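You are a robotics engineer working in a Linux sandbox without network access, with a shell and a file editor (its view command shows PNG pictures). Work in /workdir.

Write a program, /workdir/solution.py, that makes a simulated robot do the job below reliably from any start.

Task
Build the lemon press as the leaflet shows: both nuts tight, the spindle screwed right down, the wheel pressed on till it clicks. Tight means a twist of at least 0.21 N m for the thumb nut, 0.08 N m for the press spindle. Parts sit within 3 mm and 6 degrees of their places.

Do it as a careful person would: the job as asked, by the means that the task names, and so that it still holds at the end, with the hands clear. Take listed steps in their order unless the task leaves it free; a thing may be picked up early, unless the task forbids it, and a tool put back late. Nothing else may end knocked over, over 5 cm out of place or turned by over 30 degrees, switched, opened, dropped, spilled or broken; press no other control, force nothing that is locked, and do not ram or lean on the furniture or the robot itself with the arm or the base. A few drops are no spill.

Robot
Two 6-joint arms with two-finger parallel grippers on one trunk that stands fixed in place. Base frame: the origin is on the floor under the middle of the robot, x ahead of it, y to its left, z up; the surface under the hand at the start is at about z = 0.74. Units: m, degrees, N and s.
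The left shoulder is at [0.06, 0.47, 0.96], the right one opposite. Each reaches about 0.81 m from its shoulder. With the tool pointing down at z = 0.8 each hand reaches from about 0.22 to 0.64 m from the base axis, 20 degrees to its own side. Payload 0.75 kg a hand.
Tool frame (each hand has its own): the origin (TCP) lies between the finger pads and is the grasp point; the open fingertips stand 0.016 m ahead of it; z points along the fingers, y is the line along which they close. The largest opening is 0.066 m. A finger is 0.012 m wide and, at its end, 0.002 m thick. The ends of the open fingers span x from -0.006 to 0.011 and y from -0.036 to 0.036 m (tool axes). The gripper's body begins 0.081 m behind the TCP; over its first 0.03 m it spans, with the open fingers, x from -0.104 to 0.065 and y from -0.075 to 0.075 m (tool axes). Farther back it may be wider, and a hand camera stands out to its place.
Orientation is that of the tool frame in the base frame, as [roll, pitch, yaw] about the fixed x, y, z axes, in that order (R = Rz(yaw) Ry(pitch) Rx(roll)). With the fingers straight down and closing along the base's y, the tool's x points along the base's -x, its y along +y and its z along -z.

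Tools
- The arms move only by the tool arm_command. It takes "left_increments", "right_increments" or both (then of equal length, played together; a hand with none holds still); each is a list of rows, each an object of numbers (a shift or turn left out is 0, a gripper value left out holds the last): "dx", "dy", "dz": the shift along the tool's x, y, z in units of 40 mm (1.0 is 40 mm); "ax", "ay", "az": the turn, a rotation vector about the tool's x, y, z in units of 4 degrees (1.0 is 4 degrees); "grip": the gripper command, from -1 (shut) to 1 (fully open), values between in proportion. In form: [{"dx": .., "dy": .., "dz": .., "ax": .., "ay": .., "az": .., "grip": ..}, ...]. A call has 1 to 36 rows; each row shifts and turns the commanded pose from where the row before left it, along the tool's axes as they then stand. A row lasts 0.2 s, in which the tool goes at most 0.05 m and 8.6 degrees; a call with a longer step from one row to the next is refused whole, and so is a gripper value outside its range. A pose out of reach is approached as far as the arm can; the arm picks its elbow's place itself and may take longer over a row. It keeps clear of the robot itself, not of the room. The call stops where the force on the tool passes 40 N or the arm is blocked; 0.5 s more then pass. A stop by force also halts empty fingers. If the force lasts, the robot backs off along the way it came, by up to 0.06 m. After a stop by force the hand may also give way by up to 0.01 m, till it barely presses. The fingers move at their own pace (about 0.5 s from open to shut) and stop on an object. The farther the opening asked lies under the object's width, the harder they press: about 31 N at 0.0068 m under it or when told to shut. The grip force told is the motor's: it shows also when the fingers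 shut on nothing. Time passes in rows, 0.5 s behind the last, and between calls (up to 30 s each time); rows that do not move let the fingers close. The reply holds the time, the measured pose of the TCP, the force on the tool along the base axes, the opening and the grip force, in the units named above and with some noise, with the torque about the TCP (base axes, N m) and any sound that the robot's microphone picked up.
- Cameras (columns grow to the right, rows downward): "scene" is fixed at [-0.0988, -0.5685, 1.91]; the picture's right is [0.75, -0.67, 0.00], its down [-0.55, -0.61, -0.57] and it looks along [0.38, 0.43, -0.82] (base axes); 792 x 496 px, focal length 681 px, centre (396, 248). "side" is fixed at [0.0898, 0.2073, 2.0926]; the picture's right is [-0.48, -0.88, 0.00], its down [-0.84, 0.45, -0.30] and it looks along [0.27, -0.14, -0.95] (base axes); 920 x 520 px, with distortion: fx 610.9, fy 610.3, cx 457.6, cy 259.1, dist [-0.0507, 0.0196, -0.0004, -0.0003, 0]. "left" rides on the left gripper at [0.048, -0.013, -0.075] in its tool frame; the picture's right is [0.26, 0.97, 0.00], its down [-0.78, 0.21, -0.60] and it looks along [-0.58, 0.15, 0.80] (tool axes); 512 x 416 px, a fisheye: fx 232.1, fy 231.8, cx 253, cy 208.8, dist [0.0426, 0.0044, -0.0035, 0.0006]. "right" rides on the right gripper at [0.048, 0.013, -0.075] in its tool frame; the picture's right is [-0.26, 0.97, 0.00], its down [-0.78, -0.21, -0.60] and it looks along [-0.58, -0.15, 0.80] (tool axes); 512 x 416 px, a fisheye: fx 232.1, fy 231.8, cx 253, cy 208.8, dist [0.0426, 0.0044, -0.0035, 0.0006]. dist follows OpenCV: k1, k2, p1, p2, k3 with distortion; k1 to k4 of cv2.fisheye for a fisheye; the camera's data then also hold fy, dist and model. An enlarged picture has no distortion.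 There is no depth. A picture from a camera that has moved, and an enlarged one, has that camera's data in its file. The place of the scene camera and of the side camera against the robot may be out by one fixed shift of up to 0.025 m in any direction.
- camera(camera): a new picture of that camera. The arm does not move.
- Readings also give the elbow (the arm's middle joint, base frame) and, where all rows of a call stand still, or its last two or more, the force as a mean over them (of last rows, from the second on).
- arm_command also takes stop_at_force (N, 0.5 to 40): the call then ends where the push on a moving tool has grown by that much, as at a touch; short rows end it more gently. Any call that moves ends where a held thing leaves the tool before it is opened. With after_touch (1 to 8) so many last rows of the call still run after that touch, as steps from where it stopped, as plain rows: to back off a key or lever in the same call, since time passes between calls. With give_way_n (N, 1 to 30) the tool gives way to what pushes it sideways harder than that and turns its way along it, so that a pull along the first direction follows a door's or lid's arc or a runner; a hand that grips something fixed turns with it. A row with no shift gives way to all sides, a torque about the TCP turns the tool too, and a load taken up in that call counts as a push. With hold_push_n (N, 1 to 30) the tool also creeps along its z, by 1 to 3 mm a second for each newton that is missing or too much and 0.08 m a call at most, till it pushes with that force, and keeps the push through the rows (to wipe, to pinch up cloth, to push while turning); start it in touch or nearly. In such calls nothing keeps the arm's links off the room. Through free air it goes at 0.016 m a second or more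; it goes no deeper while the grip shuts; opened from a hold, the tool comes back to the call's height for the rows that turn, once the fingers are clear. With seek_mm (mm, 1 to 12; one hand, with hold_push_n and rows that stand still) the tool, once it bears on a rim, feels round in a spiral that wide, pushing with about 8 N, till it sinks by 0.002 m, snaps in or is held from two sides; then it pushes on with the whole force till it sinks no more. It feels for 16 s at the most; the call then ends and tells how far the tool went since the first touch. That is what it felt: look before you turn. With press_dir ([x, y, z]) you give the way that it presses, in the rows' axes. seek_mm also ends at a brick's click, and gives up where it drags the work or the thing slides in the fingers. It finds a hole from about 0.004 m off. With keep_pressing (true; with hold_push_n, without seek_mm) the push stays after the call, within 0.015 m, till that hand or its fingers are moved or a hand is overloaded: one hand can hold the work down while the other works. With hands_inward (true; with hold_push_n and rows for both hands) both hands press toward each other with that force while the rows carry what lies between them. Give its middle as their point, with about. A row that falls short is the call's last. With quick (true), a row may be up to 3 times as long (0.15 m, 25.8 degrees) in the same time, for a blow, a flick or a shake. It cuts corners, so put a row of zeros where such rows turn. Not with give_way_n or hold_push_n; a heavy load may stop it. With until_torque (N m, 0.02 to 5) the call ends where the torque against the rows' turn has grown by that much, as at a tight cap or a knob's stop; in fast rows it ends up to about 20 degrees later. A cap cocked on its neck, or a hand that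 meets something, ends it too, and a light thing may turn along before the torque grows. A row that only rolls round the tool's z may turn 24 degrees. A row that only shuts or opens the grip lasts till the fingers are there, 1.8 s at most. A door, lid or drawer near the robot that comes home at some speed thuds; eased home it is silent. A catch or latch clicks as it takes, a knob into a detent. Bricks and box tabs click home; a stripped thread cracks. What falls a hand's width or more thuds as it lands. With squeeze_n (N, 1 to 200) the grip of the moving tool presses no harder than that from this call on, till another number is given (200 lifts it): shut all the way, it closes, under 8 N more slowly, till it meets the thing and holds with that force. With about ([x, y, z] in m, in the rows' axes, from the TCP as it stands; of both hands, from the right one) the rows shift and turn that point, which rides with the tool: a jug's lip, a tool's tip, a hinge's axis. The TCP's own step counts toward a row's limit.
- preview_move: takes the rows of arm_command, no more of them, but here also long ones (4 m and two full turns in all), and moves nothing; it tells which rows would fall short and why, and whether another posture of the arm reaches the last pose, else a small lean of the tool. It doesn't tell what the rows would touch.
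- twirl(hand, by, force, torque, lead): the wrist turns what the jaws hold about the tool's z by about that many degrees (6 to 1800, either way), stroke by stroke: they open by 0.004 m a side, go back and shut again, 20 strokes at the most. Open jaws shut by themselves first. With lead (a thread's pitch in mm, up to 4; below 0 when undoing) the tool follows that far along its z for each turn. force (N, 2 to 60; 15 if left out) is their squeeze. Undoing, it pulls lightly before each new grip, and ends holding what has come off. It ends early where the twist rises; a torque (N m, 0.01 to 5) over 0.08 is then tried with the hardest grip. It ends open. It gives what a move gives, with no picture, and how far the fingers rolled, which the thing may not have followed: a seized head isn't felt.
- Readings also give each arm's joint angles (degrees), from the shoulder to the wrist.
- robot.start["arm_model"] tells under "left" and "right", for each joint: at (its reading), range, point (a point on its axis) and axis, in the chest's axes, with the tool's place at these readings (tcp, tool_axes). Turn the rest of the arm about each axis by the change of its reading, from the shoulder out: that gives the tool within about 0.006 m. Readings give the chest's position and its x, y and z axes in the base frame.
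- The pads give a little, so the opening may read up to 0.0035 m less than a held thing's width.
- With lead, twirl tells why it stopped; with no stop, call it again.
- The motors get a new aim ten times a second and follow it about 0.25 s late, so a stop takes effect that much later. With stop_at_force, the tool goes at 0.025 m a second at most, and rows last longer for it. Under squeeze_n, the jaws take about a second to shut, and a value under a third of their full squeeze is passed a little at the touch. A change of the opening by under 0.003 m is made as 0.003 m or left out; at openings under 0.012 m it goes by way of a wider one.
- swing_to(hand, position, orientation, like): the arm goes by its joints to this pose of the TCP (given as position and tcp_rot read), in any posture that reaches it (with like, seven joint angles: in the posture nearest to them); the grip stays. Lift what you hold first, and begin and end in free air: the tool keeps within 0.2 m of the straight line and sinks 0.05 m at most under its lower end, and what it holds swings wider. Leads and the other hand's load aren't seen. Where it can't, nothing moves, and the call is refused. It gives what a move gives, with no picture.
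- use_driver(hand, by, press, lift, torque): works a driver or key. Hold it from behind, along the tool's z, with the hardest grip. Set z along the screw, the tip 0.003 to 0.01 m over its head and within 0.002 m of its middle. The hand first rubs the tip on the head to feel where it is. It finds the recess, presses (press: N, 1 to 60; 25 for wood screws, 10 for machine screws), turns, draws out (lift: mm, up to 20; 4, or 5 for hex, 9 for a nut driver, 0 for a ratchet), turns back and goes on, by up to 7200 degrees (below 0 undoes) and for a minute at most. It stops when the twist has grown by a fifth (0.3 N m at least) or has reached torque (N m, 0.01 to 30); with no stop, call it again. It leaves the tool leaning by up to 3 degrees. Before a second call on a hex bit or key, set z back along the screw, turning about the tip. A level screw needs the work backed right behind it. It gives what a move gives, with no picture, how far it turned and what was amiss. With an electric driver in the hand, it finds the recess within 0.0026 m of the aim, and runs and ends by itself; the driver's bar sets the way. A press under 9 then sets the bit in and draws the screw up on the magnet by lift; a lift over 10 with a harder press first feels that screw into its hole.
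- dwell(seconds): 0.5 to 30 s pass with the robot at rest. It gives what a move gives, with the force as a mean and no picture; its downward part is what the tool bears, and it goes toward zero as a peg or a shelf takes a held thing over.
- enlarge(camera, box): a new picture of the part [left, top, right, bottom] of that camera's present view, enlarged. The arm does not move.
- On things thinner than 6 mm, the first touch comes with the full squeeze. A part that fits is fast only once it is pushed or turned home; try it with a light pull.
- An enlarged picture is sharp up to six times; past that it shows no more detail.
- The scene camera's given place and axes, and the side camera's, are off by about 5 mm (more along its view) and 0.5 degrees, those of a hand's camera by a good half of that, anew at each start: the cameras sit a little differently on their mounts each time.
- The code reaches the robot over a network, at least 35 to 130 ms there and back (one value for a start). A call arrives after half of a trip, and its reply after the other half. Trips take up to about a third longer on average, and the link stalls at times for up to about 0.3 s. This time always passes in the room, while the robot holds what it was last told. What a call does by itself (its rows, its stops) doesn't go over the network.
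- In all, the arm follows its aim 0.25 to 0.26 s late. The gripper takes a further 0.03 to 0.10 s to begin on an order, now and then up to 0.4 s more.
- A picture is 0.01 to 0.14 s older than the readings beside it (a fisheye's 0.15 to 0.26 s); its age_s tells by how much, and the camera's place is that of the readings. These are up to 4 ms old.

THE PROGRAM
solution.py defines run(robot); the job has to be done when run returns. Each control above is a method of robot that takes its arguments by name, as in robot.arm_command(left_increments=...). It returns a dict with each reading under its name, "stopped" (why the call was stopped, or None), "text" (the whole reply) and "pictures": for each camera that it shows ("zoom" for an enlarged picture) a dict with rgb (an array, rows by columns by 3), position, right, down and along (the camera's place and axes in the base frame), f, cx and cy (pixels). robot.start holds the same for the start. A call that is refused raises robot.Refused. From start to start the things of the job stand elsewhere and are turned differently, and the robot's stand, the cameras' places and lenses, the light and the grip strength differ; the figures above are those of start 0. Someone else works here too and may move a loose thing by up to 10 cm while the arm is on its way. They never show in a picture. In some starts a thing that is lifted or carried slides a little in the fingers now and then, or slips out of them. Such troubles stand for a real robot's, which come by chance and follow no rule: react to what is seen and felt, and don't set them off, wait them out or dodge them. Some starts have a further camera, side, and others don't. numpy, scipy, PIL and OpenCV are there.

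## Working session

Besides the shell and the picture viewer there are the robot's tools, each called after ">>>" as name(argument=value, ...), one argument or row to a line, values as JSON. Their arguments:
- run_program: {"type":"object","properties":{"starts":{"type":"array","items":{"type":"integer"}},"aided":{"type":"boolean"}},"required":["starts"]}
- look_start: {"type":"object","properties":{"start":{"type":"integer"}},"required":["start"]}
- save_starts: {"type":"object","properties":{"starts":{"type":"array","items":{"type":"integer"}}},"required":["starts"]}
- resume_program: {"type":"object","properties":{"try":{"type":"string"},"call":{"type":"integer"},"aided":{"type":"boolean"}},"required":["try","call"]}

Start 0 reads:
time_s: 0.0
left_position: [0.3283, 0.1331, 1.0036]
left_tcp_rot: [179.4, -0.4, 179.9]
left_force: [-1.1, 0.4, -0.3]
left_ft_torque: [0.0, -0.01, 0.0]
left_grip_width: 0.0659
left_grip_force: 0.0
left_joint angles: [51.5, 14.9, 0.0, 81.1, 0.0, 84.7, 51.4]
left_elbow: [0.144, 0.3652, 1.235]
right_position: [0.3768, -0.247, 0.9922]
right_tcp_rot: [-179.6, -0.5, -179.9]
right_force: [-0.7, 0.7, 0.6]
right_ft_torque: [-0.03, 0.0, -0.05]
right_grip_width: 0.0659
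right_grip_force: 0.1
right_joint angles: [35.1, 6.9, 0.0, 94.3, 0.0, 79.4, 35.0]
right_elbow: [0.138, -0.4152, 1.2508]
chest position: [-0.0001, 0.0001, 0.96]
chest axes: [[1.0, 0.0, 0.0], [0.0, 1.0, 0.0], [0.0, 0.0, 1.0]]
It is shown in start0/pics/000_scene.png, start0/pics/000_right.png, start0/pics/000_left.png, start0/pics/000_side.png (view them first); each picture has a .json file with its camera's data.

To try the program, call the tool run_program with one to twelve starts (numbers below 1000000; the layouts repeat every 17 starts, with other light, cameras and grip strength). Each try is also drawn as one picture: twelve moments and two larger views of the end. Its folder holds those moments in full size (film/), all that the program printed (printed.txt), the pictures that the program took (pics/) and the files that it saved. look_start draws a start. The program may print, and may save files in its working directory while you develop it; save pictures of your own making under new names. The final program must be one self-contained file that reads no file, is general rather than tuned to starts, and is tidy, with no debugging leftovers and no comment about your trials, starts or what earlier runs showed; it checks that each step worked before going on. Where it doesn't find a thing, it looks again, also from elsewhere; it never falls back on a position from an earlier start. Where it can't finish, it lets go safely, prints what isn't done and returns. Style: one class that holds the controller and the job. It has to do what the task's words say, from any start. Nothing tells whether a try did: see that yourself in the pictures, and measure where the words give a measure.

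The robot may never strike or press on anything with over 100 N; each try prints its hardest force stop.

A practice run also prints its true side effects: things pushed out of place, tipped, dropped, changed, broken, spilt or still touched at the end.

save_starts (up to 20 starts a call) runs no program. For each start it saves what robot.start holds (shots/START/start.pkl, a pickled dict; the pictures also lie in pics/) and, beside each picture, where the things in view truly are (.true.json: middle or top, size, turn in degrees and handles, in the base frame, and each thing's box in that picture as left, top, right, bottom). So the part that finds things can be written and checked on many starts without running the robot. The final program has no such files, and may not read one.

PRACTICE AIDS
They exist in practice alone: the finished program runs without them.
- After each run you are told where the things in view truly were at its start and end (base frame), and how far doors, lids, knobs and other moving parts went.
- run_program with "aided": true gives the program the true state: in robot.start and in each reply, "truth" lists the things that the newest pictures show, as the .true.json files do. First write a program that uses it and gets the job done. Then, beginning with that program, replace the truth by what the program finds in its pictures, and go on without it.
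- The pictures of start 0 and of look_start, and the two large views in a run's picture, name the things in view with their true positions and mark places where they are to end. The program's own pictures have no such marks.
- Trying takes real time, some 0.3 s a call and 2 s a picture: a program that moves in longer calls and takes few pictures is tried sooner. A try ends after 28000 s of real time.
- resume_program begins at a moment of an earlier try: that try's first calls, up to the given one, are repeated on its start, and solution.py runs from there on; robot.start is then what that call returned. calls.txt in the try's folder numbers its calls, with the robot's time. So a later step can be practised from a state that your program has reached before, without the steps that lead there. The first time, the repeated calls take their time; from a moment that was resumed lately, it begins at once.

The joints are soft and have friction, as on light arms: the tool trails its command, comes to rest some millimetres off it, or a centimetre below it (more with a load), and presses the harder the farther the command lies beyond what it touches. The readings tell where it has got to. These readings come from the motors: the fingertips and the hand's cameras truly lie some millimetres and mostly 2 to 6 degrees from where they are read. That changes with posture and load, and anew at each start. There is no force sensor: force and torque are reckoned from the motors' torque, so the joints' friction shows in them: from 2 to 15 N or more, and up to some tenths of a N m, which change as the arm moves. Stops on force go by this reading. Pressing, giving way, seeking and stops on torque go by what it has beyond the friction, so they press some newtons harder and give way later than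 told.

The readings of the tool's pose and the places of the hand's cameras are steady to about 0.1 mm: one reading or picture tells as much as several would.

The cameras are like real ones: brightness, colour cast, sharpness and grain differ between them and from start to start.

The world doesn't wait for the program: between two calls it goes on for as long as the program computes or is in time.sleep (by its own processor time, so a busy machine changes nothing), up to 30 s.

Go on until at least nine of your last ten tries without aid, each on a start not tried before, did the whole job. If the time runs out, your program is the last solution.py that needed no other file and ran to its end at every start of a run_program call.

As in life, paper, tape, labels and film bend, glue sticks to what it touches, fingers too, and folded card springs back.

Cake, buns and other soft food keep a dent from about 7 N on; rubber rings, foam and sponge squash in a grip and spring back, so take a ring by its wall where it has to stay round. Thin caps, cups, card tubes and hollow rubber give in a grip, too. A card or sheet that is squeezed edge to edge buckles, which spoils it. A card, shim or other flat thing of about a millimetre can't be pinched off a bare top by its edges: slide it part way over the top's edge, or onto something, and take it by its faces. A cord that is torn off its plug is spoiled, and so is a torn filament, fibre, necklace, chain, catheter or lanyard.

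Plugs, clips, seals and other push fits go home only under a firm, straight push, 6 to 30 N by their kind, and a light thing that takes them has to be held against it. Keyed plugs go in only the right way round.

```bash
cd /workdir; ls -laR . | head -60; cat start0/pics/*.json; nproc; free -g; python3 -c "import cv2, scipy, numpy; print(cv2.__version__, scipy.__version__, numpy.__version__)"
```

```text
.:
total 16
drwxr-xr-x  4 agent agent 4096 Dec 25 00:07 .
drwxr-xr-x 22 root  root  4096 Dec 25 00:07 ..
drwxr-xr-x  2 agent agent 4096 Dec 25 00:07 pics
drwxr-xr-x  3 agent agent 4096 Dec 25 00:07 start0

./pics:
total 8
drwxr-xr-x 2 agent agent 4096 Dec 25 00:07 .
drwxr-xr-x 4 agent agent 4096 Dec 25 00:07 ..

./start0:
total 12
drwxr-xr-x 3 agent agent 4096 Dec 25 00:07 .
drwxr-xr-x 4 agent agent 4096 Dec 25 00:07 ..
drwxr-xr-x 2 agent agent 4096 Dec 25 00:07 pics

./start0/pics:
total 1924
drwxr-xr-x 2 agent agent   4096 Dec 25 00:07 .
drwxr-xr-x 3 agent agent   4096 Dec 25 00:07 ..
-rw-r--r-- 1 agent agent    274 Jan  1  1970 000_left.json
-rw-r--r-- 1 agent agent 308127 Jan  1  1970 000_left.png
-rw-r--r-- 1 agent agent    277 Jan  1  1970 000_right.json
-rw-r--r-- 1 agent agent 278222 Jan  1  1970 000_right.png
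-rw-r--r-- 1 agent agent    197 Jan  1  1970 000_scene.json
-rw-r--r-- 1 agent agent 647254 Jan  1  1970 000_scene.png
-rw-r--r-- 1 agent agent    276 Jan  1  1970 000_side.json
-rw-r--r-- 1 agent agent 703919 Jan  1  1970 000_side.png
{"position": [0.2783, 0.1188, 1.0774], "right": [-0.2543, 0.9671, 0.0108], "down": [0.7798, 0.1984, 0.5938], "along": [0.5721, 0.1595, -0.8046], "f": 232.1, "cx": 253.0, "cy": 208.8, "fy": 231.8, "dist": [0.0426, 0.0044, -0.0035, 0.0006], "model": "fisheye", "age_s": 0.181}{"position": [0.3299, -0.2337, 1.0675], "right": [0.2554, 0.9667, -0.0087], "down": [0.7803, -0.2008, 0.5922], "along": [0.5708, -0.1581, -0.8057], "f": 232.1, "cx": 253.0, "cy": 208.8, "fy": 231.8, "dist": [0.0426, 0.0044, -0.0035, 0.0006], "model": "fisheye", "age_s": 0.233}{"position": [-0.0988, -0.5685, 1.91], "right": [0.7461, -0.6659, 0.0], "down": [-0.546, -0.6117, -0.5724], "along": [0.3812, 0.4271, -0.8199], "f": 681.4, "cx": 396.0, "cy": 248.0, "age_s": 0.097}{"position": [0.0898, 0.2073, 2.0926], "right": [-0.4762, -0.8793, 0.0], "down": [-0.838, 0.4539, -0.3029], "along": [0.2663, -0.1442, -0.953], "f": 610.9, "cx": 457.6, "cy": 259.1, "fy": 610.3, "dist": [-0.0507, 0.0196, -0.0004, -0.0003, 0], "model": "radial", "age_s": 0.08}2
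               total        used        free      shared  buff/cache   available
Mem:               3           0           3           0           0           3
Swap:              0           0           0
4.12.0 1.16.1 2.3.5
```

View /workdir/start0/pics/000_scene.png

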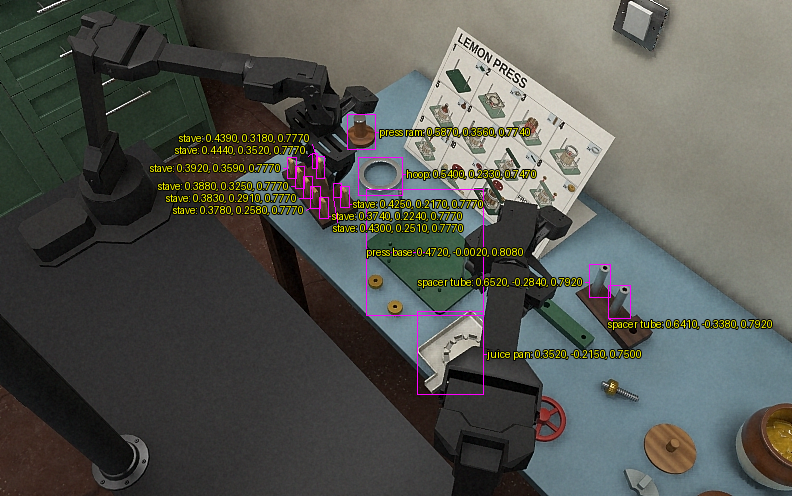

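View /workdir/start0/pics/000_right.png

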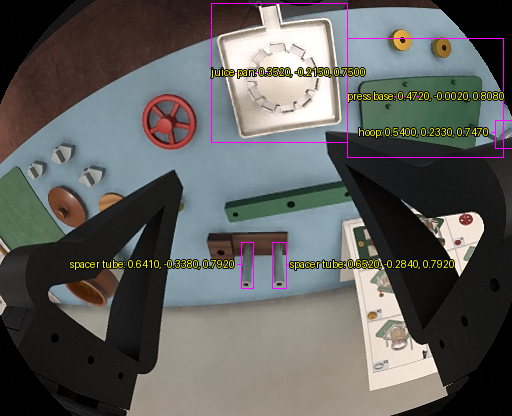

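View /workdir/start0/pics/000_left.png

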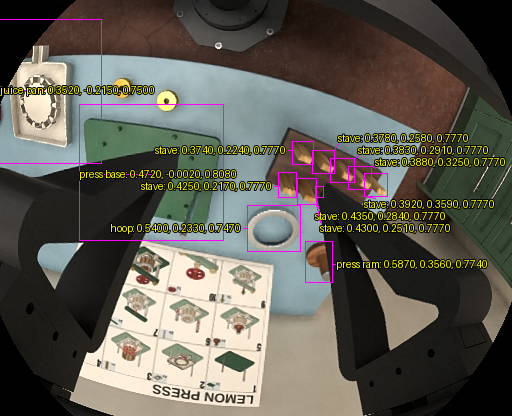

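View /workdir/start0/pics/000_side.png

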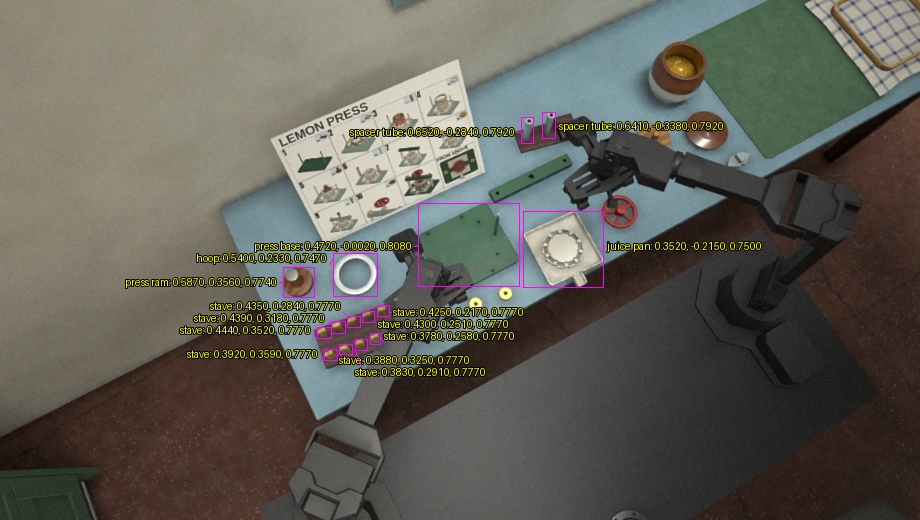

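>>> save_starts(
  starts=[0,1,2,3,4,5,6,7,8,9,10,11,12,13,14,15,16],
)

```text
shots/0: start.pkl, pics/000_scene.true.json, pics/000_right.true.json, pics/000_left.true.json, pics/000_side.true.json
shots/1: start.pkl, pics/000_scene.true.json, pics/000_right.true.json, pics/000_left.true.json, pics/000_side.true.json
shots/2: start.pkl, pics/000_scene.true.json, pics/000_right.true.json, pics/000_left.true.json, pics/000_side.true.json
shots/3: start.pkl, pics/000_scene.true.json, pics/000_right.true.json, pics/000_left.true.json, pics/000_side.true.json
shots/4: start.pkl, pics/000_scene.true.json, pics/000_right.true.json, pics/000_left.true.json, pics/000_side.true.json
shots/5: start.pkl, pics/000_scene.true.json, pics/000_right.true.json, pics/000_left.true.json, pics/000_side.true.json
shots/6: start.pkl, pics/000_scene.true.json, pics/000_right.true.json, pics/000_left.true.json, pics/000_side.true.json
shots/7: start.pkl, pics/000_scene.true.json, pics/000_right.true.json, pics/000_left.true.json, pics/000_side.true.json
shots/8: start.pkl, pics/000_scene.true.json, pics/000_right.true.json, pics/000_left.true.json, pics/000_side.true.json
shots/9: start.pkl, pics/000_scene.true.json, pics/000_right.true.json, pics/000_left.true.json, pics/000_side.true.json
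shots/10: start.pkl, pics/000_scene.true.json, pics/000_right.true.json, pics/000_left.true.json, pics/000_side.true.json
shots/11: start.pkl, pics/000_scene.true.json, pics/000_right.true.json, pics/000_left.true.json, pics/000_side.true.json
shots/12: start.pkl, pics/000_scene.true.json, pics/000_right.true.json, pics/000_left.true.json, pics/000_side.true.json
shots/13: start.pkl, pics/000_scene.true.json, pics/000_right.true.json, pics/000_left.true.json, pics/000_side.true.json
shots/14: start.pkl, pics/000_scene.true.json, pics/000_right.true.json, pics/000_left.true.json, pics/000_side.true.json
shots/15: start.pkl, pics/000_scene.true.json, pics/000_right.true.json, pics/000_left.true.json, pics/000_side.true.json
shots/16: start.pkl, pics/000_scene.true.json, pics/000_right.true.json, pics/000_left.true.json, pics/000_side.true.json
```

```bash
cd /workdir; ls -R shots/0; cat shots/0/pics/000_side.true.json; python3 -c "
import pickle
s=pickle.load(open('shots/0/start.pkl','rb'))
for k,v in s.items():
    if k=='pictures':
        for c,p in v.items(): print(c,{a:(b if a!='rgb' else b.shape) for a,b in p.items()})
    else: print(k,':',v)
"; pip list 2>/dev/null; which gcc g++ cc clang
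```

```text
shots/0:
pics
start.pkl

shots/0/pics:
000_left.json
000_left.png
000_left.true.json
000_right.json
000_right.png
000_right.true.json
000_scene.json
000_scene.png
000_scene.true.json
000_side.json
000_side.png
000_side.true.json
{"time_s": 0.0, "things": [{"name": "press base", "centre": [0.472, -0.002, 0.808], "size": [0.23, 0.166, 0.137], "yaw": -91.0, "tilt": 0, "foot_top_z": [0.74, 0.877], "box": [418, 203, 519, 286]}, {"name": "juice pan", "centre": [0.352, -0.215, 0.75], "size": [0.14, 0.166, 0.02], "yaw": -93.0, "tilt": 0, "foot_top_z": [0.74, 0.76], "box": [523, 211, 603, 287]}, {"name": "stave", "centre": [0.392, 0.359, 0.777], "size": [0.018, 0.009, 0.064], "yaw": -98.0, "tilt": 0, "foot_top_z": [0.745, 0.809], "box": [324, 349, 337, 360]}, {"name": "stave", "centre": [0.388, 0.325, 0.777], "size": [0.018, 0.009, 0.064], "yaw": -98.0, "tilt": 0, "foot_top_z": [0.745, 0.809], "box": [339, 344, 352, 354]}, {"name": "stave", "centre": [0.383, 0.291, 0.777], "size": [0.018, 0.009, 0.064], "yaw": -98.0, "tilt": 0, "foot_top_z": [0.745, 0.809], "box": [355, 339, 367, 350]}, {"name": "stave", "centre": [0.378, 0.258, 0.777], "size": [0.018, 0.009, 0.064], "yaw": -98.0, "tilt": 0, "foot_top_z": [0.745, 0.809], "box": [370, 333, 380, 344]}, {"name": "stave", "centre": [0.374, 0.224, 0.777], "size": [0.018, 0.009, 0.064], "yaw": -98.0, "tilt": 0, "foot_top_z": [0.745, 0.809]}, {"name": "stave", "centre": [0.444, 0.352, 0.777], "size": [0.018, 0.009, 0.064], "yaw": -98.0, "tilt": 0, "foot_top_z": [0.745, 0.809], "box": [317, 327, 331, 338]}, {"name": "stave", "centre": [0.439, 0.318, 0.777], "size": [0.018, 0.009, 0.064], "yaw": -98.0, "tilt": 0, "foot_top_z": [0.745, 0.809], "box": [331, 321, 345, 333]}, {"name": "stave", "centre": [0.435, 0.284, 0.777], "size":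 [0.018, 0.009, 0.064], "yaw": -98.0, "tilt": 0, "foot_top_z": [0.745, 0.809], "box": [347, 316, 360, 327]}, {"name": "stave", "centre": [0.43, 0.251, 0.777], "size": [0.018, 0.009, 0.064], "yaw": -98.0, "tilt": 0, "foot_top_z": [0.745, 0.809], "box": [362, 311, 374, 322]}, {"name": "stave", "centre": [0.425, 0.217, 0.777], "size": [0.018, 0.009, 0.064], "yaw": -98.0, "tilt": 0, "foot_top_z": [0.745, 0.809], "box": [377, 305, 389, 316]}, {"name": "spacer tube", "centre": [0.652, -0.284, 0.792], "size": [0.018, 0.018, 0.092], "yaw": -102.0, "tilt": 0, "foot_top_z": [0.746, 0.838], "box": [521, 117, 533, 143]}, {"name": "spacer tube", "centre": [0.641, -0.338, 0.792], "size": [0.018, 0.018, 0.092], "yaw": -102.0, "tilt": 0, "foot_top_z": [0.746, 0.838], "box": [542, 112, 555, 138]}, {"name": "hoop", "centre": [0.54, 0.233, 0.747], "size": [0.099, 0.099, 0.015], "yaw": -82.0, "tilt": 0, "foot_top_z": [0.74, 0.755], "box": [333, 253, 377, 296]}, {"name": "press ram", "centre": [0.587, 0.356, 0.774], "size": [0.068, 0.068, 0.068], "yaw": 172.0, "tilt": 0, "foot_top_z": [0.74, 0.808], "box": [283, 267, 314, 297]}]}stopped : None
text : time_s: 0.0
left_position: [0.3283, 0.1331, 1.0036]
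left_tcp_rot: [179.4, -0.4, 179.9]
left_force: [-1.1, 0.4, -0.3]
left_ft_torque: [0.0, -0.01, 0.0]
left_grip_width: 0.0659
left_grip_force: 0.0
left_joint angles: [51.5, 14.9, 0.0, 81.1, 0.0, 84.7, 51.4]
left_elbow: [0.144, 0.3652, 1.235]
right_position: [0.3768, -0.247, 0.9922]
right_tcp_rot: [-179.6, -0.5, -179.9]
right_force: [-0.7, 0.7, 0.6]
right_ft_torque: [-0.03, 0.0, -0.05]
right_grip_width: 0.0659
right_grip_force: 0.1
right_joint angles: [35.1, 6.9, 0.0, 94.3, 0.0, 79.4, 35.0]
right_elbow: [0.138, -0.4152, 1.2508]
chest position: [-0.0001, 0.0001, 0.96]
chest axes: [[1.0, 0.0, 0.0], [0.0, 1.0, 0.0], [0.0, 0.0, 1.0]]
time_s : 0.0
left_position : [0.3283, 0.1331, 1.0036]
left_tcp_rot : [179.4, -0.4, 179.9]
left_force : [-1.1, 0.4, -0.3]
left_ft_torque : [0.0, -0.01, 0.0]
left_grip_width : 0.0659
left_grip_force : 0.0
left_joint angles : [51.5, 14.9, 0.0, 81.1, 0.0, 84.7, 51.4]
left_elbow : [0.144, 0.3652, 1.235]
right_position : [0.3768, -0.247, 0.9922]
right_tcp_rot : [-179.6, -0.5, -179.9]
right_force : [-0.7, 0.7, 0.6]
right_ft_torque : [-0.03, 0.0, -0.05]
right_grip_width : 0.0659
right_grip_force : 0.1
right_joint angles : [35.1, 6.9, 0.0, 94.3, 0.0, 79.4, 35.0]
right_elbow : [0.138, -0.4152, 1.2508]
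chest position : [-0.0001, 0.0001, 0.96]
chest axes : [[1.0, 0.0, 0.0], [0.0, 1.0, 0.0], [0.0, 0.0, 1.0]]
scene {'position': array([-0.0988, -0.5685,  1.91  ]), 'right': array([ 0.7461, -0.6659,  0.    ]), 'down': array([-0.546 , -0.6117, -0.5724]), 'along': array([ 0.3812,  0.4271, -0.8199]), 'f': 681.4, 'cx': 396.0, 'cy': 248.0, 'age_s': 0.097, 'rgb': (496, 792, 3)}
right {'position': array([ 0.3299, -0.2337,  1.0675]), 'right': array([ 0.2554,  0.9667, -0.0087]), 'down': array([ 0.7803, -0.2008,  0.5922]), 'along': array([ 0.5708, -0.1581, -0.8057]), 'f': 232.1, 'cx': 253.0, 'cy': 208.8, 'fy': 231.8, 'dist': array([ 0.0426,  0.0044, -0.0035,  0.0006]), 'model': 'fisheye', 'age_s': 0.233, 'rgb': (416, 512, 3)}
left {'position': array([0.2783, 0.1188, 1.0774]), 'right': array([-0.2543,  0.9671,  0.0108]), 'down': array([0.7798, 0.1984, 0.5938]), 'along': array([ 0.5721,  0.1595, -0.8046]), 'f': 232.1, 'cx': 253.0, 'cy': 208.8, 'fy': 231.8, 'dist': array([ 0.0426,  0.0044, -0.0035,  0.0006]), 'model': 'fisheye', 'age_s': 0.181, 'rgb': (416, 512, 3)}
side {'position': array([0.0898, 0.2073, 2.0926]), 'right': array([-0.4762, -0.8793,  0.    ]), 'down': array([-0.838 ,  0.4539, -0.3029]), 'along': array([ 0.2663, -0.1442, -0.953 ]), 'f': 610.9, 'cx': 457.6, 'cy': 259.1, 'fy': 610.3, 'dist': array([-0.0507,  0.0196, -0.0004, -0.0003,  0.    ]), 'model': 'radial', 'age_s': 0.08, 'rgb': (520, 920, 3)}
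arm_model : {'left': {'at': [51.48, 14.9, 0.0, 81.08, -0.02, 84.72, 51.36], 'range': [[-175.0, 175.0], [-104.0, 70.0], [0.0, 0.0], [2.0, 178.0], [-175.0, 175.0], [-105.0, 126.0], [-175.0, 175.0]], 'point': [[0.06, 0.47, -0.048], [0.06, 0.47, 0.0], [0.06, 0.47, 0.0], [0.1439, 0.3646, 0.2746], [0.2678, 0.209, 0.2537], [0.3297, 0.1312, 0.2433], [0.3289, 0.1322, 0.1386]], 'axis': [[0.0, 0.0, -1.0], [0.7824, 0.6228, 0.0], [0.0, 0.0, 0.0], [0.7824, 0.6228, 0.0], [-0.6194, 0.7781, 0.1043], [0.7824, 0.6228, 0.0003], [0.0075, -0.0099, 0.9999]], 'slides': [False, False, False, False, False, False, False], 'tcp': [0.3283, 0.1331, 0.0436], 'tool_axes': [[-1.0, 0.0013, 0.0067], [0.0013, 1.0, 0.0098], [-0.0067, 0.0099, -0.9999]]}, 'right': {'at': [35.11, 6.93, 0.0, 94.32, -0.01, 79.38, 34.98], 'range': [[-175.0, 175.0], [-104.0, 70.0], [0.0, 0.0], [2.0, 178.0], [-175.0, 175.0], [-105.0, 126.0], [-175.0, 175.0]], 'point': [[0.06, -0.47, -0.0481], [0.06, -0.47, 0.0], [0.06, -0.47, 0.0], [0.138, -0.4152, 0.2906], [0.2984, -0.3023, 0.2516], [0.3787, -0.2459, 0.2321], [0.3777, -0.2466, 0.1273]], 'axis': [[0.0, 0.0, 1.0], [-0.5752, 0.818, 0.0], [0.0, 0.0, 0.0], [-0.5752, 0.818, 0.0], [0.8023, 0.5641, -0.1952], [-0.5752, 0.818, -0.0002], [-0.0088, -0.0065, -0.9999]], 'slides': [False, False, False, False, False, False, False], 'tcp': [0.377, -0.2472, 0.0323], 'tool_axes': [[-1.0, -0.0015, 0.0081], [-0.0016, 1.0, -0.0065], [-0.0081, -0.0065, -0.9999]]}}which: no gcc in (/usr/local/sbin:/usr/local/bin:/usr/sbin:/usr/bin:/sbin:/bin)
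which: no g++ in (/usr/local/sbin:/usr/local/bin:/usr/sbin:/usr/bin:/sbin:/bin)
which: no cc in (/usr/local/sbin:/usr/local/bin:/usr/sbin:/usr/bin:/sbin:/bin)
which: no clang in (/usr/local/sbin:/usr/local/bin:/usr/sbin:/usr/bin:/sbin:/bin)
```

```bash
cd /workdir; python3 -c "
import json,glob
for s in range(17):
    seen={}
    for c in ['scene','side','left','right']:
        t=json.load(open(f'shots/{s}/pics/000_{c}.true.json'))
        for th in t['things']:
            seen[(th['name'],tuple(th['centre']))]=th
    print('start',s)
    for k,th in seen.items():
        if th['name']!='stave': print('   ',th['name'],th['centre'],th['size'],th['yaw'],{a:b for a,b in th.items() if a not in ('name','centre','size','yaw','tilt','box')})
    st=[th for th in seen.values() if th['name']=='stave']
    print('    staves',len(st),st[0]['centre'],st[-1]['centre'],st[0]['yaw'], st[0]['size'])
"; python3 -c "
import sys; print(sys.version)
import pkgutil
print([m.name for m in pkgutil.iter_modules() if not m.name.startswith('_')][-150:])"
```

```text
start 0
    press base [0.472, -0.002, 0.808] [0.23, 0.166, 0.137] -91.0 {'foot_top_z': [0.74, 0.877]}
    juice pan [0.352, -0.215, 0.75] [0.14, 0.166, 0.02] -93.0 {'foot_top_z': [0.74, 0.76]}
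    spacer tube [0.652, -0.284, 0.792] [0.018, 0.018, 0.092] -102.0 {'foot_top_z': [0.746, 0.838]}
    spacer tube [0.641, -0.338, 0.792] [0.018, 0.018, 0.092] -102.0 {'foot_top_z': [0.746, 0.838]}
    hoop [0.54, 0.233, 0.747] [0.099, 0.099, 0.015] -82.0 {'foot_top_z': [0.74, 0.755]}
    press ram [0.587, 0.356, 0.774] [0.068, 0.068, 0.068] 172.0 {'foot_top_z': [0.74, 0.808]}
    staves 10 [0.392, 0.359, 0.777] [0.425, 0.217, 0.777] -98.0 [0.018, 0.009, 0.064]
start 1
    press base [0.467, 0.124, 0.808] [0.23, 0.166, 0.137] -87.0 {'foot_top_z': [0.74, 0.877]}
    juice pan [0.346, -0.124, 0.75] [0.14, 0.166, 0.02] 103.0 {'foot_top_z': [0.74, 0.76]}
    spacer tube [0.591, -0.131, 0.792] [0.018, 0.018, 0.092] -89.0 {'foot_top_z': [0.746, 0.838]}
    spacer tube [0.592, -0.186, 0.792] [0.018, 0.018, 0.092] -89.0 {'foot_top_z': [0.746, 0.838]}
    hoop [0.483, 0.375, 0.747] [0.099, 0.099, 0.015] -80.0 {'foot_top_z': [0.74, 0.755]}
    press ram [0.625, 0.464, 0.774] [0.068, 0.068, 0.068] 156.0 {'foot_top_z': [0.74, 0.808]}
    staves 10 [0.296, 0.436, 0.777] [0.339, 0.297, 0.777] -94.0 [0.018, 0.009, 0.064]
start 2
    press base [0.478, 0.066, 0.808] [0.23, 0.166, 0.137] -92.0 {'foot_top_z': [0.74, 0.877]}
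    juice pan [0.385, -0.155, 0.75] [0.14, 0.166, 0.02] -89.0 {'foot_top_z': [0.74, 0.76]}
    spacer tube [0.595, -0.161, 0.792] [0.018, 0.018, 0.092] -82.0 {'foot_top_z': [0.746, 0.838]}
    spacer tube [0.603, -0.215, 0.792] [0.018, 0.018, 0.092] -82.0 {'foot_top_z': [0.746, 0.838]}
    hoop [0.488, 0.328, 0.747] [0.099, 0.099, 0.015] -37.0 {'foot_top_z': [0.74, 0.755]}
    press ram [0.631, 0.422, 0.774] [0.068, 0.068, 0.068] 47.0 {'foot_top_z': [0.74, 0.808]}
    staves 10 [0.289, 0.386, 0.777] [0.373, 0.267, 0.777] -76.0 [0.018, 0.009, 0.064]
start 3
    press base [0.457, 0.071, 0.808] [0.23, 0.166, 0.137] -97.0 {'foot_top_z': [0.74, 0.877]}
    juice pan [0.404, -0.213, 0.75] [0.14, 0.166, 0.02] -60.0 {'foot_top_z': [0.74, 0.76]}
    spacer tube [0.647, -0.189, 0.792] [0.018, 0.018, 0.092] -61.0 {'foot_top_z': [0.746, 0.838]}
    spacer tube [0.674, -0.237, 0.792] [0.018, 0.018, 0.092] -61.0 {'foot_top_z': [0.746, 0.838]}
    hoop [0.489, 0.261, 0.747] [0.099, 0.099, 0.015] -92.0 {'foot_top_z': [0.74, 0.755]}
    press ram [0.476, 0.422, 0.774] [0.068, 0.068, 0.068] 33.0 {'foot_top_z': [0.74, 0.808]}
    staves 10 [0.304, 0.418, 0.777] [0.365, 0.286, 0.777] -86.0 [0.018, 0.009, 0.064]
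start 4
    press base [0.474, 0.136, 0.808] [0.23, 0.166, 0.137] -90.0 {'foot_top_z': [0.74, 0.877]}
    juice pan [0.476, -0.103, 0.75] [0.14, 0.166, 0.02] 92.0 {'foot_top_z': [0.74, 0.76]}
    spacer tube [0.645, -0.156, 0.792] [0.018, 0.018, 0.092] -70.0 {'foot_top_z': [0.746, 0.838]}
    spacer tube [0.663, -0.207, 0.792] [0.018, 0.018, 0.092] -70.0 {'foot_top_z': [0.746, 0.838]}
    hoop [0.561, 0.321, 0.747] [0.099, 0.099, 0.015] -94.0 {'foot_top_z': [0.74, 0.755]}
    press ram [0.576, 0.445, 0.774] [0.068, 0.068, 0.068] 66.0 {'foot_top_z': [0.74, 0.808]}
    staves 10 [0.352, 0.448, 0.777] [0.458, 0.347, 0.777] -65.0 [0.018, 0.009, 0.064]
start 5
    press base [0.446, 0.052, 0.808] [0.23, 0.166, 0.137] -87.0 {'foot_top_z': [0.74, 0.877]}
    juice pan [0.362, -0.186, 0.75] [0.14, 0.166, 0.02] -92.0 {'foot_top_z': [0.74, 0.76]}
    spacer tube [0.666, -0.169, 0.792] [0.018, 0.018, 0.092] -90.0 {'foot_top_z': [0.746, 0.838]}
    spacer tube [0.666, -0.224, 0.792] [0.018, 0.018, 0.092] -90.0 {'foot_top_z': [0.746, 0.838]}
    hoop [0.506, 0.256, 0.747] [0.099, 0.099, 0.015] 83.0 {'foot_top_z': [0.74, 0.755]}
    press ram [0.567, 0.446, 0.774] [0.068, 0.068, 0.068] 46.0 {'foot_top_z': [0.74, 0.808]}
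    staves 10 [0.355, 0.379, 0.777] [0.406, 0.243, 0.777] -90.0 [0.018, 0.009, 0.064]
start 6
    press base [0.513, -0.034, 0.808] [0.23, 0.166, 0.137] -87.0 {'foot_top_z': [0.74, 0.877]}
    juice pan [0.423, -0.256, 0.75] [0.14, 0.166, 0.02] -76.0 {'foot_top_z': [0.74, 0.76]}
    spacer tube [0.661, -0.319, 0.792] [0.018, 0.018, 0.092] -94.0 {'foot_top_z': [0.746, 0.838]}
    spacer tube [0.657, -0.374, 0.792] [0.018, 0.018, 0.092] -94.0 {'foot_top_z': [0.746, 0.838]}
    hoop [0.532, 0.188, 0.747] [0.099, 0.099, 0.015] -63.0 {'foot_top_z': [0.74, 0.755]}
    press ram [0.628, 0.332, 0.774] [0.068, 0.068, 0.068] -6.0 {'foot_top_z': [0.74, 0.808]}
    staves 10 [0.348, 0.265, 0.777] [0.403, 0.131, 0.777] -89.0 [0.018, 0.009, 0.064]
start 7
    press base [0.5, 0.007, 0.808] [0.23, 0.166, 0.137] -97.0 {'foot_top_z': [0.74, 0.877]}
    juice pan [0.376, -0.239, 0.75] [0.14, 0.166, 0.02] 91.0 {'foot_top_z': [0.74, 0.76]}
    spacer tube [0.71, -0.204, 0.792] [0.018, 0.018, 0.092] -104.0 {'foot_top_z': [0.746, 0.838]}
    spacer tube [0.697, -0.257, 0.792] [0.018, 0.018, 0.092] -104.0 {'foot_top_z': [0.746, 0.838]}
    hoop [0.551, 0.238, 0.747] [0.099, 0.099, 0.015] -83.0 {'foot_top_z': [0.74, 0.755]}
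    press ram [0.622, 0.36, 0.774] [0.068, 0.068, 0.068] -75.0 {'foot_top_z': [0.74, 0.808]}
    staves 10 [0.375, 0.343, 0.777] [0.432, 0.21, 0.777] -88.0 [0.018, 0.009, 0.064]
start 8
    press base [0.461, 0.17, 0.808] [0.23, 0.166, 0.137] -105.0 {'foot_top_z': [0.74, 0.877]}
    juice pan [0.347, -0.054, 0.75] [0.14, 0.166, 0.02] 91.0 {'foot_top_z': [0.74, 0.76]}
    spacer tube [0.601, -0.063, 0.792] [0.018, 0.018, 0.092] -86.0 {'foot_top_z': [0.746, 0.838]}
    spacer tube [0.605, -0.118, 0.792] [0.018, 0.018, 0.092] -86.0 {'foot_top_z': [0.746, 0.838]}
    hoop [0.491, 0.394, 0.747] [0.099, 0.099, 0.015] -77.0 {'foot_top_z': [0.74, 0.755]}
    press ram [0.573, 0.518, 0.774] [0.068, 0.068, 0.068] -55.0 {'foot_top_z': [0.74, 0.808]}
    staves 10 [0.295, 0.481, 0.777] [0.372, 0.357, 0.777] -79.0 [0.018, 0.009, 0.064]
start 9
    press base [0.45, 0.054, 0.808] [0.23, 0.166, 0.137] -88.0 {'foot_top_z': [0.74, 0.877]}
    juice pan [0.365, -0.183, 0.75] [0.14, 0.166, 0.02] -89.0 {'foot_top_z': [0.74, 0.76]}
    spacer tube [0.631, -0.181, 0.792] [0.018, 0.018, 0.092] -70.0 {'foot_top_z': [0.746, 0.838]}
    spacer tube [0.65, -0.233, 0.792] [0.018, 0.018, 0.092] -70.0 {'foot_top_z': [0.746, 0.838]}
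    hoop [0.502, 0.294, 0.747] [0.099, 0.099, 0.015] 75.0 {'foot_top_z': [0.74, 0.755]}
    press ram [0.544, 0.431, 0.774] [0.068, 0.068, 0.068] -117.0 {'foot_top_z': [0.74, 0.808]}
    staves 10 [0.317, 0.382, 0.777] [0.356, 0.242, 0.777] -95.0 [0.018, 0.009, 0.064]
start 10
    press base [0.469, -0.024, 0.808] [0.23, 0.166, 0.137] -85.0 {'foot_top_z': [0.74, 0.877]}
    juice pan [0.363, -0.296, 0.75] [0.14, 0.166, 0.02] -9.0 {'foot_top_z': [0.74, 0.76]}
    spacer tube [0.595, -0.249, 0.792] [0.018, 0.018, 0.092] -90.0 {'foot_top_z': [0.746, 0.838]}
    spacer tube [0.594, -0.304, 0.792] [0.018, 0.018, 0.092] -90.0 {'foot_top_z': [0.746, 0.838]}
    hoop [0.5, 0.178, 0.747] [0.099, 0.099, 0.015] -103.0 {'foot_top_z': [0.74, 0.755]}
    press ram [0.671, 0.284, 0.774] [0.068, 0.068, 0.068] 153.0 {'foot_top_z': [0.74, 0.808]}
    staves 10 [0.302, 0.31, 0.777] [0.359, 0.176, 0.777] -88.0 [0.018, 0.009, 0.064]
start 11
    press base [0.497, 0.09, 0.808] [0.23, 0.166, 0.137] -90.0 {'foot_top_z': [0.74, 0.877]}
    juice pan [0.428, -0.115, 0.75] [0.14, 0.166, 0.02] -89.0 {'foot_top_z': [0.74, 0.76]}
    spacer tube [0.625, -0.129, 0.792] [0.018, 0.018, 0.092] -91.0 {'foot_top_z': [0.746, 0.838]}
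    spacer tube [0.623, -0.184, 0.792] [0.018, 0.018, 0.092] -91.0 {'foot_top_z': [0.746, 0.838]}
    hoop [0.556, 0.317, 0.747] [0.099, 0.099, 0.015] -89.0 {'foot_top_z': [0.74, 0.755]}
    press ram [0.561, 0.481, 0.774] [0.068, 0.068, 0.068] 103.0 {'foot_top_z': [0.74, 0.808]}
    staves 10 [0.412, 0.43, 0.777] [0.466, 0.295, 0.777] -89.0 [0.018, 0.009, 0.064]
start 12
    press base [0.471, 0.071, 0.808] [0.23, 0.166, 0.137] -100.0 {'foot_top_z': [0.74, 0.877]}
    juice pan [0.367, -0.226, 0.75] [0.14, 0.166, 0.02] -104.0 {'foot_top_z': [0.74, 0.76]}
    spacer tube [0.678, -0.172, 0.792] [0.018, 0.018, 0.092] -115.0 {'foot_top_z': [0.746, 0.838]}
    spacer tube [0.655, -0.222, 0.792] [0.018, 0.018, 0.092] -115.0 {'foot_top_z': [0.746, 0.838]}
    hoop [0.506, 0.287, 0.747] [0.099, 0.099, 0.015] 96.0 {'foot_top_z': [0.74, 0.755]}
    press ram [0.435, 0.451, 0.774] [0.068, 0.068, 0.068] 93.0 {'foot_top_z': [0.74, 0.808]}
    staves 10 [0.337, 0.378, 0.777] [0.389, 0.242, 0.777] -90.0 [0.018, 0.009, 0.064]
start 13
    press base [0.454, 0.119, 0.808] [0.23, 0.166, 0.137] -88.0 {'foot_top_z': [0.74, 0.877]}
    juice pan [0.368, -0.1, 0.75] [0.14, 0.166, 0.02] -96.0 {'foot_top_z': [0.74, 0.76]}
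    spacer tube [0.609, -0.101, 0.792] [0.018, 0.018, 0.092] -89.0 {'foot_top_z': [0.746, 0.838]}
    spacer tube [0.61, -0.156, 0.792] [0.018, 0.018, 0.092] -89.0 {'foot_top_z': [0.746, 0.838]}
    hoop [0.501, 0.319, 0.747] [0.099, 0.099, 0.015] -100.0 {'foot_top_z': [0.74, 0.755]}
    press ram [0.534, 0.443, 0.774] [0.068, 0.068, 0.068] -85.0 {'foot_top_z': [0.74, 0.808]}
    staves 10 [0.305, 0.417, 0.777] [0.37, 0.286, 0.777] -85.0 [0.018, 0.009, 0.064]
start 14
    press base [0.468, 0.051, 0.808] [0.23, 0.166, 0.137] -84.0 {'foot_top_z': [0.74, 0.877]}
    juice pan [0.363, -0.174, 0.75] [0.14, 0.166, 0.02] -90.0 {'foot_top_z': [0.74, 0.76]}
    spacer tube [0.599, -0.201, 0.792] [0.018, 0.018, 0.092] -85.0 {'foot_top_z': [0.746, 0.838]}
    spacer tube [0.604, -0.256, 0.792] [0.018, 0.018, 0.092] -85.0 {'foot_top_z': [0.746, 0.838]}
    hoop [0.473, 0.296, 0.747] [0.099, 0.099, 0.015] -167.0 {'foot_top_z': [0.74, 0.755]}
    press ram [0.651, 0.397, 0.774] [0.068, 0.068, 0.068] 5.0 {'foot_top_z': [0.74, 0.808]}
    staves 10 [0.323, 0.414, 0.777] [0.351, 0.271, 0.777] -100.0 [0.018, 0.009, 0.064]
start 15
    press base [0.431, -0.021, 0.808] [0.23, 0.166, 0.137] -84.0 {'foot_top_z': [0.74, 0.877]}
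    juice pan [0.369, -0.267, 0.75] [0.14, 0.166, 0.02] -96.0 {'foot_top_z': [0.74, 0.76]}
    spacer tube [0.69, -0.242, 0.792] [0.018, 0.018, 0.092] -76.0 {'foot_top_z': [0.746, 0.838]}
    spacer tube [0.704, -0.295, 0.792] [0.018, 0.018, 0.092] -76.0 {'foot_top_z': [0.746, 0.838]}
    hoop [0.482, 0.204, 0.747] [0.099, 0.099, 0.015] -93.0 {'foot_top_z': [0.74, 0.755]}
    press ram [0.525, 0.327, 0.774] [0.068, 0.068, 0.068] -170.0 {'foot_top_z': [0.74, 0.808]}
    staves 10 [0.333, 0.301, 0.777] [0.347, 0.156, 0.777] -105.0 [0.018, 0.009, 0.064]
start 16
    press base [0.46, 0.122, 0.808] [0.23, 0.166, 0.137] 100.0 {'foot_top_z': [0.74, 0.877]}
    juice pan [0.373, -0.131, 0.75] [0.14, 0.166, 0.02] 141.0 {'foot_top_z': [0.74, 0.76]}
    spacer tube [0.596, -0.113, 0.792] [0.018, 0.018, 0.092] -87.0 {'foot_top_z': [0.746, 0.838]}
    spacer tube [0.599, -0.167, 0.792] [0.018, 0.018, 0.092] -87.0 {'foot_top_z': [0.746, 0.838]}
    hoop [0.487, 0.374, 0.747] [0.099, 0.099, 0.015] -93.0 {'foot_top_z': [0.74, 0.755]}
    press ram [0.558, 0.493, 0.774] [0.068, 0.068, 0.068] -107.0 {'foot_top_z': [0.74, 0.808]}
    staves 10 [0.29, 0.435, 0.777] [0.369, 0.313, 0.777] -78.0 [0.018, 0.009, 0.064]
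3.13.15 (main, Aug  5 2026, 12:25:43) [GCC 15.3.0]
['functools', 'genericpath', 'getopt', 'getpass', 'gettext', 'glob', 'graphlib', 'gzip', 'hashlib', 'heapq', 'hmac', 'html', 'http', 'idlelib', 'imaplib', 'importlib', 'inspect', 'io', 'ipaddress', 'json', 'keyword', 'linecache', 'locale', 'logging', 'lzma', 'mailbox', 'mimetypes', 'modulefinder', 'multiprocessing', 'netrc', 'ntpath', 'nturl2path', 'numbers', 'opcode', 'operator', 'optparse', 'os', 'pathlib', 'pdb', 'pickle', 'pickletools', 'pkgutil', 'platform', 'plistlib', 'poplib', 'posixpath', 'pprint', 'profile', 'pstats', 'pty', 'py_compile', 'pyclbr', 'pydoc', 'pydoc_data', 'queue', 'quopri', 'random', 're', 'reprlib', 'rlcompleter', 'runpy', 'sched', 'secrets', 'selectors', 'shelve', 'shlex', 'shutil', 'signal', 'site', 'smtplib', 'socket', 'socketserver', 'sqlite3', 'sre_compile', 'sre_constants', 'sre_parse', 'ssl', 'stat', 'statistics', 'string', 'stringprep', 'struct', 'subprocess', 'symtable', 'sysconfig', 'tabnanny', 'tarfile', 'tempfile', 'test', 'textwrap', 'this', 'threading', 'timeit', 'tkinter', 'token', 'tokenize', 'tomllib', 'trace', 'traceback', 'tracemalloc', 'tty', 'turtle', 'turtledemo', 'types', 'typing', 'unittest', 'urllib', 'uuid', 'venv', 'warnings', 'wave', 'weakref', 'webbrowser', 'wsgiref', 'xml', 'xmlrpc', 'zipapp', 'zipfile', 'zipimport', 'zoneinfo', 'array', 'binascii', 'cmath', 'fcntl', 'grp', 'math', 'mmap', 'pyexpat', 'readline', 'resource', 'select', 'syslog', 'termios', 'unicodedata', 'xxlimited', 'xxlimited_35', 'xxsubtype', 'zlib', 'OpenGL', 'PIL', 'absl', 'etils', 'fsspec', 'glfw', 'importlib_resources', 'mujoco', 'numpy', 'scipy', 'typing_extensions', 'zipp']
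```

```bash
cd /workdir; mkdir -p v; python3 -c "
import pickle,cv2,numpy as np
ims=[]
for s in range(17):
    d=pickle.load(open(f'shots/{s}/start.pkl','rb'))
    print(s,d['left_position'],d['right_position'],d['left_tcp_rot'],d['right_tcp_rot'],[(c,p['rgb'].shape,np.round(p['position'],2).tolist(),p['f']) for c,p in d['pictures'].items()])
    ims.append(d['pictures']['scene']['rgb'])
for k in range(0,17,6):
    L=ims[k:k+6]
    while len(L)<6: L.append(L[0]*0)
    L=[cv2.resize(a,(792,496)) for a in L]
    cv2.imwrite(f'v/scenes{k}.png',np.vstack([np.hstack(L[i:i+2]) for i in (0,2,4)])[...,::-1])
"
```

```text
0 [0.3283, 0.1331, 1.0036] [0.3768, -0.247, 0.9922] [179.4, -0.4, 179.9] [-179.6, -0.5, -179.9] [('scene', (496, 792, 3), [-0.1, -0.57, 1.91], 681.4), ('right', (416, 512, 3), [0.33, -0.23, 1.07], 232.1), ('left', (416, 512, 3), [0.28, 0.12, 1.08], 232.1), ('side', (520, 920, 3), [0.09, 0.21, 2.09], 610.9)]
1 [0.3534, 0.224, 0.9951] [0.282, -0.0698, 1.0718] [179.5, -0.5, 179.9] [-179.3, -0.3, 180.0] [('scene', (496, 792, 3), [0.18, 0.85, 1.4], 579.7), ('right', (416, 512, 3), [0.23, -0.06, 1.15], 232.1), ('left', (416, 512, 3), [0.31, 0.21, 1.07], 232.1), ('side', (520, 920, 3), [0.07, -0.15, 1.77], 632.1)]
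2 [0.3633, 0.2076, 1.0114] [0.3333, -0.119, 1.0254] [179.6, -0.5, -179.9] [-179.4, -0.4, -179.9] [('scene', (496, 792, 3), [0.62, -0.55, 1.57], 475.5), ('right', (416, 512, 3), [0.29, -0.11, 1.1], 232.1), ('left', (416, 512, 3), [0.32, 0.2, 1.09], 232.1), ('side', (520, 920, 3), [-0.07, -0.11, 2.1], 661.5)]
3 [0.2696, 0.1069, 1.0728] [0.3192, -0.1532, 1.0325] [179.4, -0.3, -180.0] [-179.5, -0.4, -179.9] [('scene', (496, 792, 3), [0.0, -0.39, 1.72], 612.1), ('right', (416, 512, 3), [0.27, -0.14, 1.11], 232.1), ('left', (416, 512, 3), [0.22, 0.09, 1.15], 232.1), ('side', (520, 920, 3), [0.67, -0.16, 1.85], 489.0)]
4 [0.3474, 0.2336, 1.0838] [0.3453, -0.0762, 1.0099] [179.6, -0.4, 179.9] [-179.5, -0.5, -179.9] [('scene', (496, 792, 3), [-0.4, -0.99, 2.0], 681.4), ('right', (416, 512, 3), [0.3, -0.06, 1.09], 232.1), ('left', (416, 512, 3), [0.3, 0.22, 1.16], 232.1), ('side', (520, 920, 3), [0.07, -0.12, 1.79], 661.5)]
5 [0.3415, 0.0932, 1.0151] [0.3182, -0.1553, 1.0301] [179.3, -0.5, 179.9] [-179.5, -0.4, -180.0] [('scene', (496, 792, 3), [-0.27, -0.78, 2.29], 681.4), ('right', (416, 512, 3), [0.27, -0.14, 1.11], 232.1), ('left', (416, 512, 3), [0.29, 0.08, 1.09], 232.1), ('side', (520, 920, 3), [0.53, -0.03, 1.88], 640.6)]
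6 [0.3451, 0.0799, 0.984] [0.3638, -0.2563, 0.9756] [179.3, -0.4, 179.9] [-179.6, -0.4, -179.9] [('scene', (496, 792, 3), [-0.0, -0.48, 1.69], 605.3), ('right', (416, 512, 3), [0.32, -0.24, 1.05], 232.1), ('left', (416, 512, 3), [0.3, 0.07, 1.06], 232.1), ('side', (520, 920, 3), [0.61, 0.16, 1.8], 551.5)]
7 [0.3302, 0.1279, 1.0582] [0.4032, -0.2439, 1.0225] [179.4, -0.6, -180.0] [-179.8, -0.5, -179.9] [('scene', (496, 792, 3), [-0.32, 1.14, 1.81], 681.4), ('right', (416, 512, 3), [0.36, -0.23, 1.1], 232.1), ('left', (416, 512, 3), [0.28, 0.11, 1.13], 232.1), ('side', (520, 920, 3), [0.6, 0.09, 1.8], 529.9)]
8 [0.4518, 0.3915, 0.9871] [0.343, -0.0873, 1.0019] [179.8, -0.6, 179.9] [-179.4, -0.5, -179.9] [('scene', (496, 792, 3), [0.02, -0.46, 1.61], 633.8), ('right', (416, 512, 3), [0.3, -0.07, 1.08], 232.1), ('left', (416, 512, 3), [0.4, 0.38, 1.06], 232.1), ('side', (520, 920, 3), [0.13, 0.22, 1.84], 541.5)]
9 [0.3138, 0.1648, 1.0428] [0.3239, -0.1426, 1.0386] [179.6, -0.3, 180.0] [-179.4, -0.5, 180.0] [('scene', (496, 792, 3), [0.15, -0.73, 1.36], 647.6), ('right', (416, 512, 3), [0.28, -0.13, 1.11], 232.1), ('left', (416, 512, 3), [0.26, 0.15, 1.12], 232.1), ('side', (520, 920, 3), [-0.01, -0.18, 2.1], 661.5)]
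10 [0.3485, 0.0603, 1.022] [0.3876, -0.2669, 1.0543] [179.3, -0.6, 179.9] [-179.7, -0.5, 179.8] [('scene', (496, 792, 3), [0.29, 0.69, 1.41], 543.9), ('right', (416, 512, 3), [0.34, -0.25, 1.13], 232.1), ('left', (416, 512, 3), [0.3, 0.05, 1.1], 232.1), ('side', (520, 920, 3), [0.07, -0.06, 1.79], 576.5)]
11 [0.3654, 0.2034, 1.0423] [0.3447, -0.0815, 0.9969] [179.6, -0.5, 179.9] [-179.4, -0.5, -179.9] [('scene', (496, 792, 3), [-0.01, 1.04, 1.62], 681.4), ('right', (416, 512, 3), [0.3, -0.07, 1.07], 232.1), ('left', (416, 512, 3), [0.32, 0.19, 1.12], 232.1), ('side', (520, 920, 3), [0.65, -0.09, 1.78], 593.4)]
12 [0.3163, 0.1593, 1.0358] [0.3388, -0.102, 0.9915] [179.4, -0.5, 179.9] [-179.3, -0.4, -179.9] [('scene', (496, 792, 3), [-0.33, -1.07, 1.96], 681.4), ('right', (416, 512, 3), [0.29, -0.09, 1.07], 232.1), ('left', (416, 512, 3), [0.27, 0.15, 1.11], 232.1), ('side', (520, 920, 3), [0.52, 0.18, 2.17], 661.5)]
13 [0.3678, 0.1982, 1.0104] [0.3468, -0.0676, 0.9745] [179.6, -0.5, -180.0] [-179.5, -0.5, -179.9] [('scene', (496, 792, 3), [0.2, 0.8, 1.39], 571.2), ('right', (416, 512, 3), [0.3, -0.05, 1.05], 232.1), ('left', (416, 512, 3), [0.32, 0.19, 1.08], 232.1), ('side', (520, 920, 3), [0.13, -0.21, 1.73], 547.0)]
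14 [0.4163, 0.2308, 0.978] [0.3353, -0.1134, 1.0188] [179.6, -0.7, -180.0] [-179.4, -0.5, -179.9] [('scene', (496, 792, 3), [-0.37, -0.94, 2.03], 681.4), ('right', (416, 512, 3), [0.29, -0.1, 1.09], 232.1), ('left', (416, 512, 3), [0.37, 0.22, 1.05], 232.1), ('side', (520, 920, 3), [0.16, -0.24, 1.75], 553.6)]
15 [0.3514, 0.0435, 0.9818] [0.4539, -0.3348, 1.0211] [179.3, -0.5, 179.9] [-179.7, -0.6, -180.0] [('scene', (496, 792, 3), [-0.07, -0.58, 1.5], 556.6), ('right', (416, 512, 3), [0.41, -0.32, 1.1], 232.1), ('left', (416, 512, 3), [0.3, 0.03, 1.06], 232.1), ('side', (520, 920, 3), [0.0, -0.15, 2.1], 661.5)]
16 [0.416, 0.2413, 1.0134] [0.2733, -0.0976, 1.0624] [179.5, -0.6, 180.0] [-179.3, -0.4, -179.9] [('scene', (496, 792, 3), [0.37, 0.85, 1.43], 533.8), ('right', (416, 512, 3), [0.23, -0.08, 1.14], 232.1), ('left', (416, 512, 3), [0.37, 0.23, 1.09], 232.1), ('side', (520, 920, 3), [-0.05, -0.26, 2.11], 661.5)]
```

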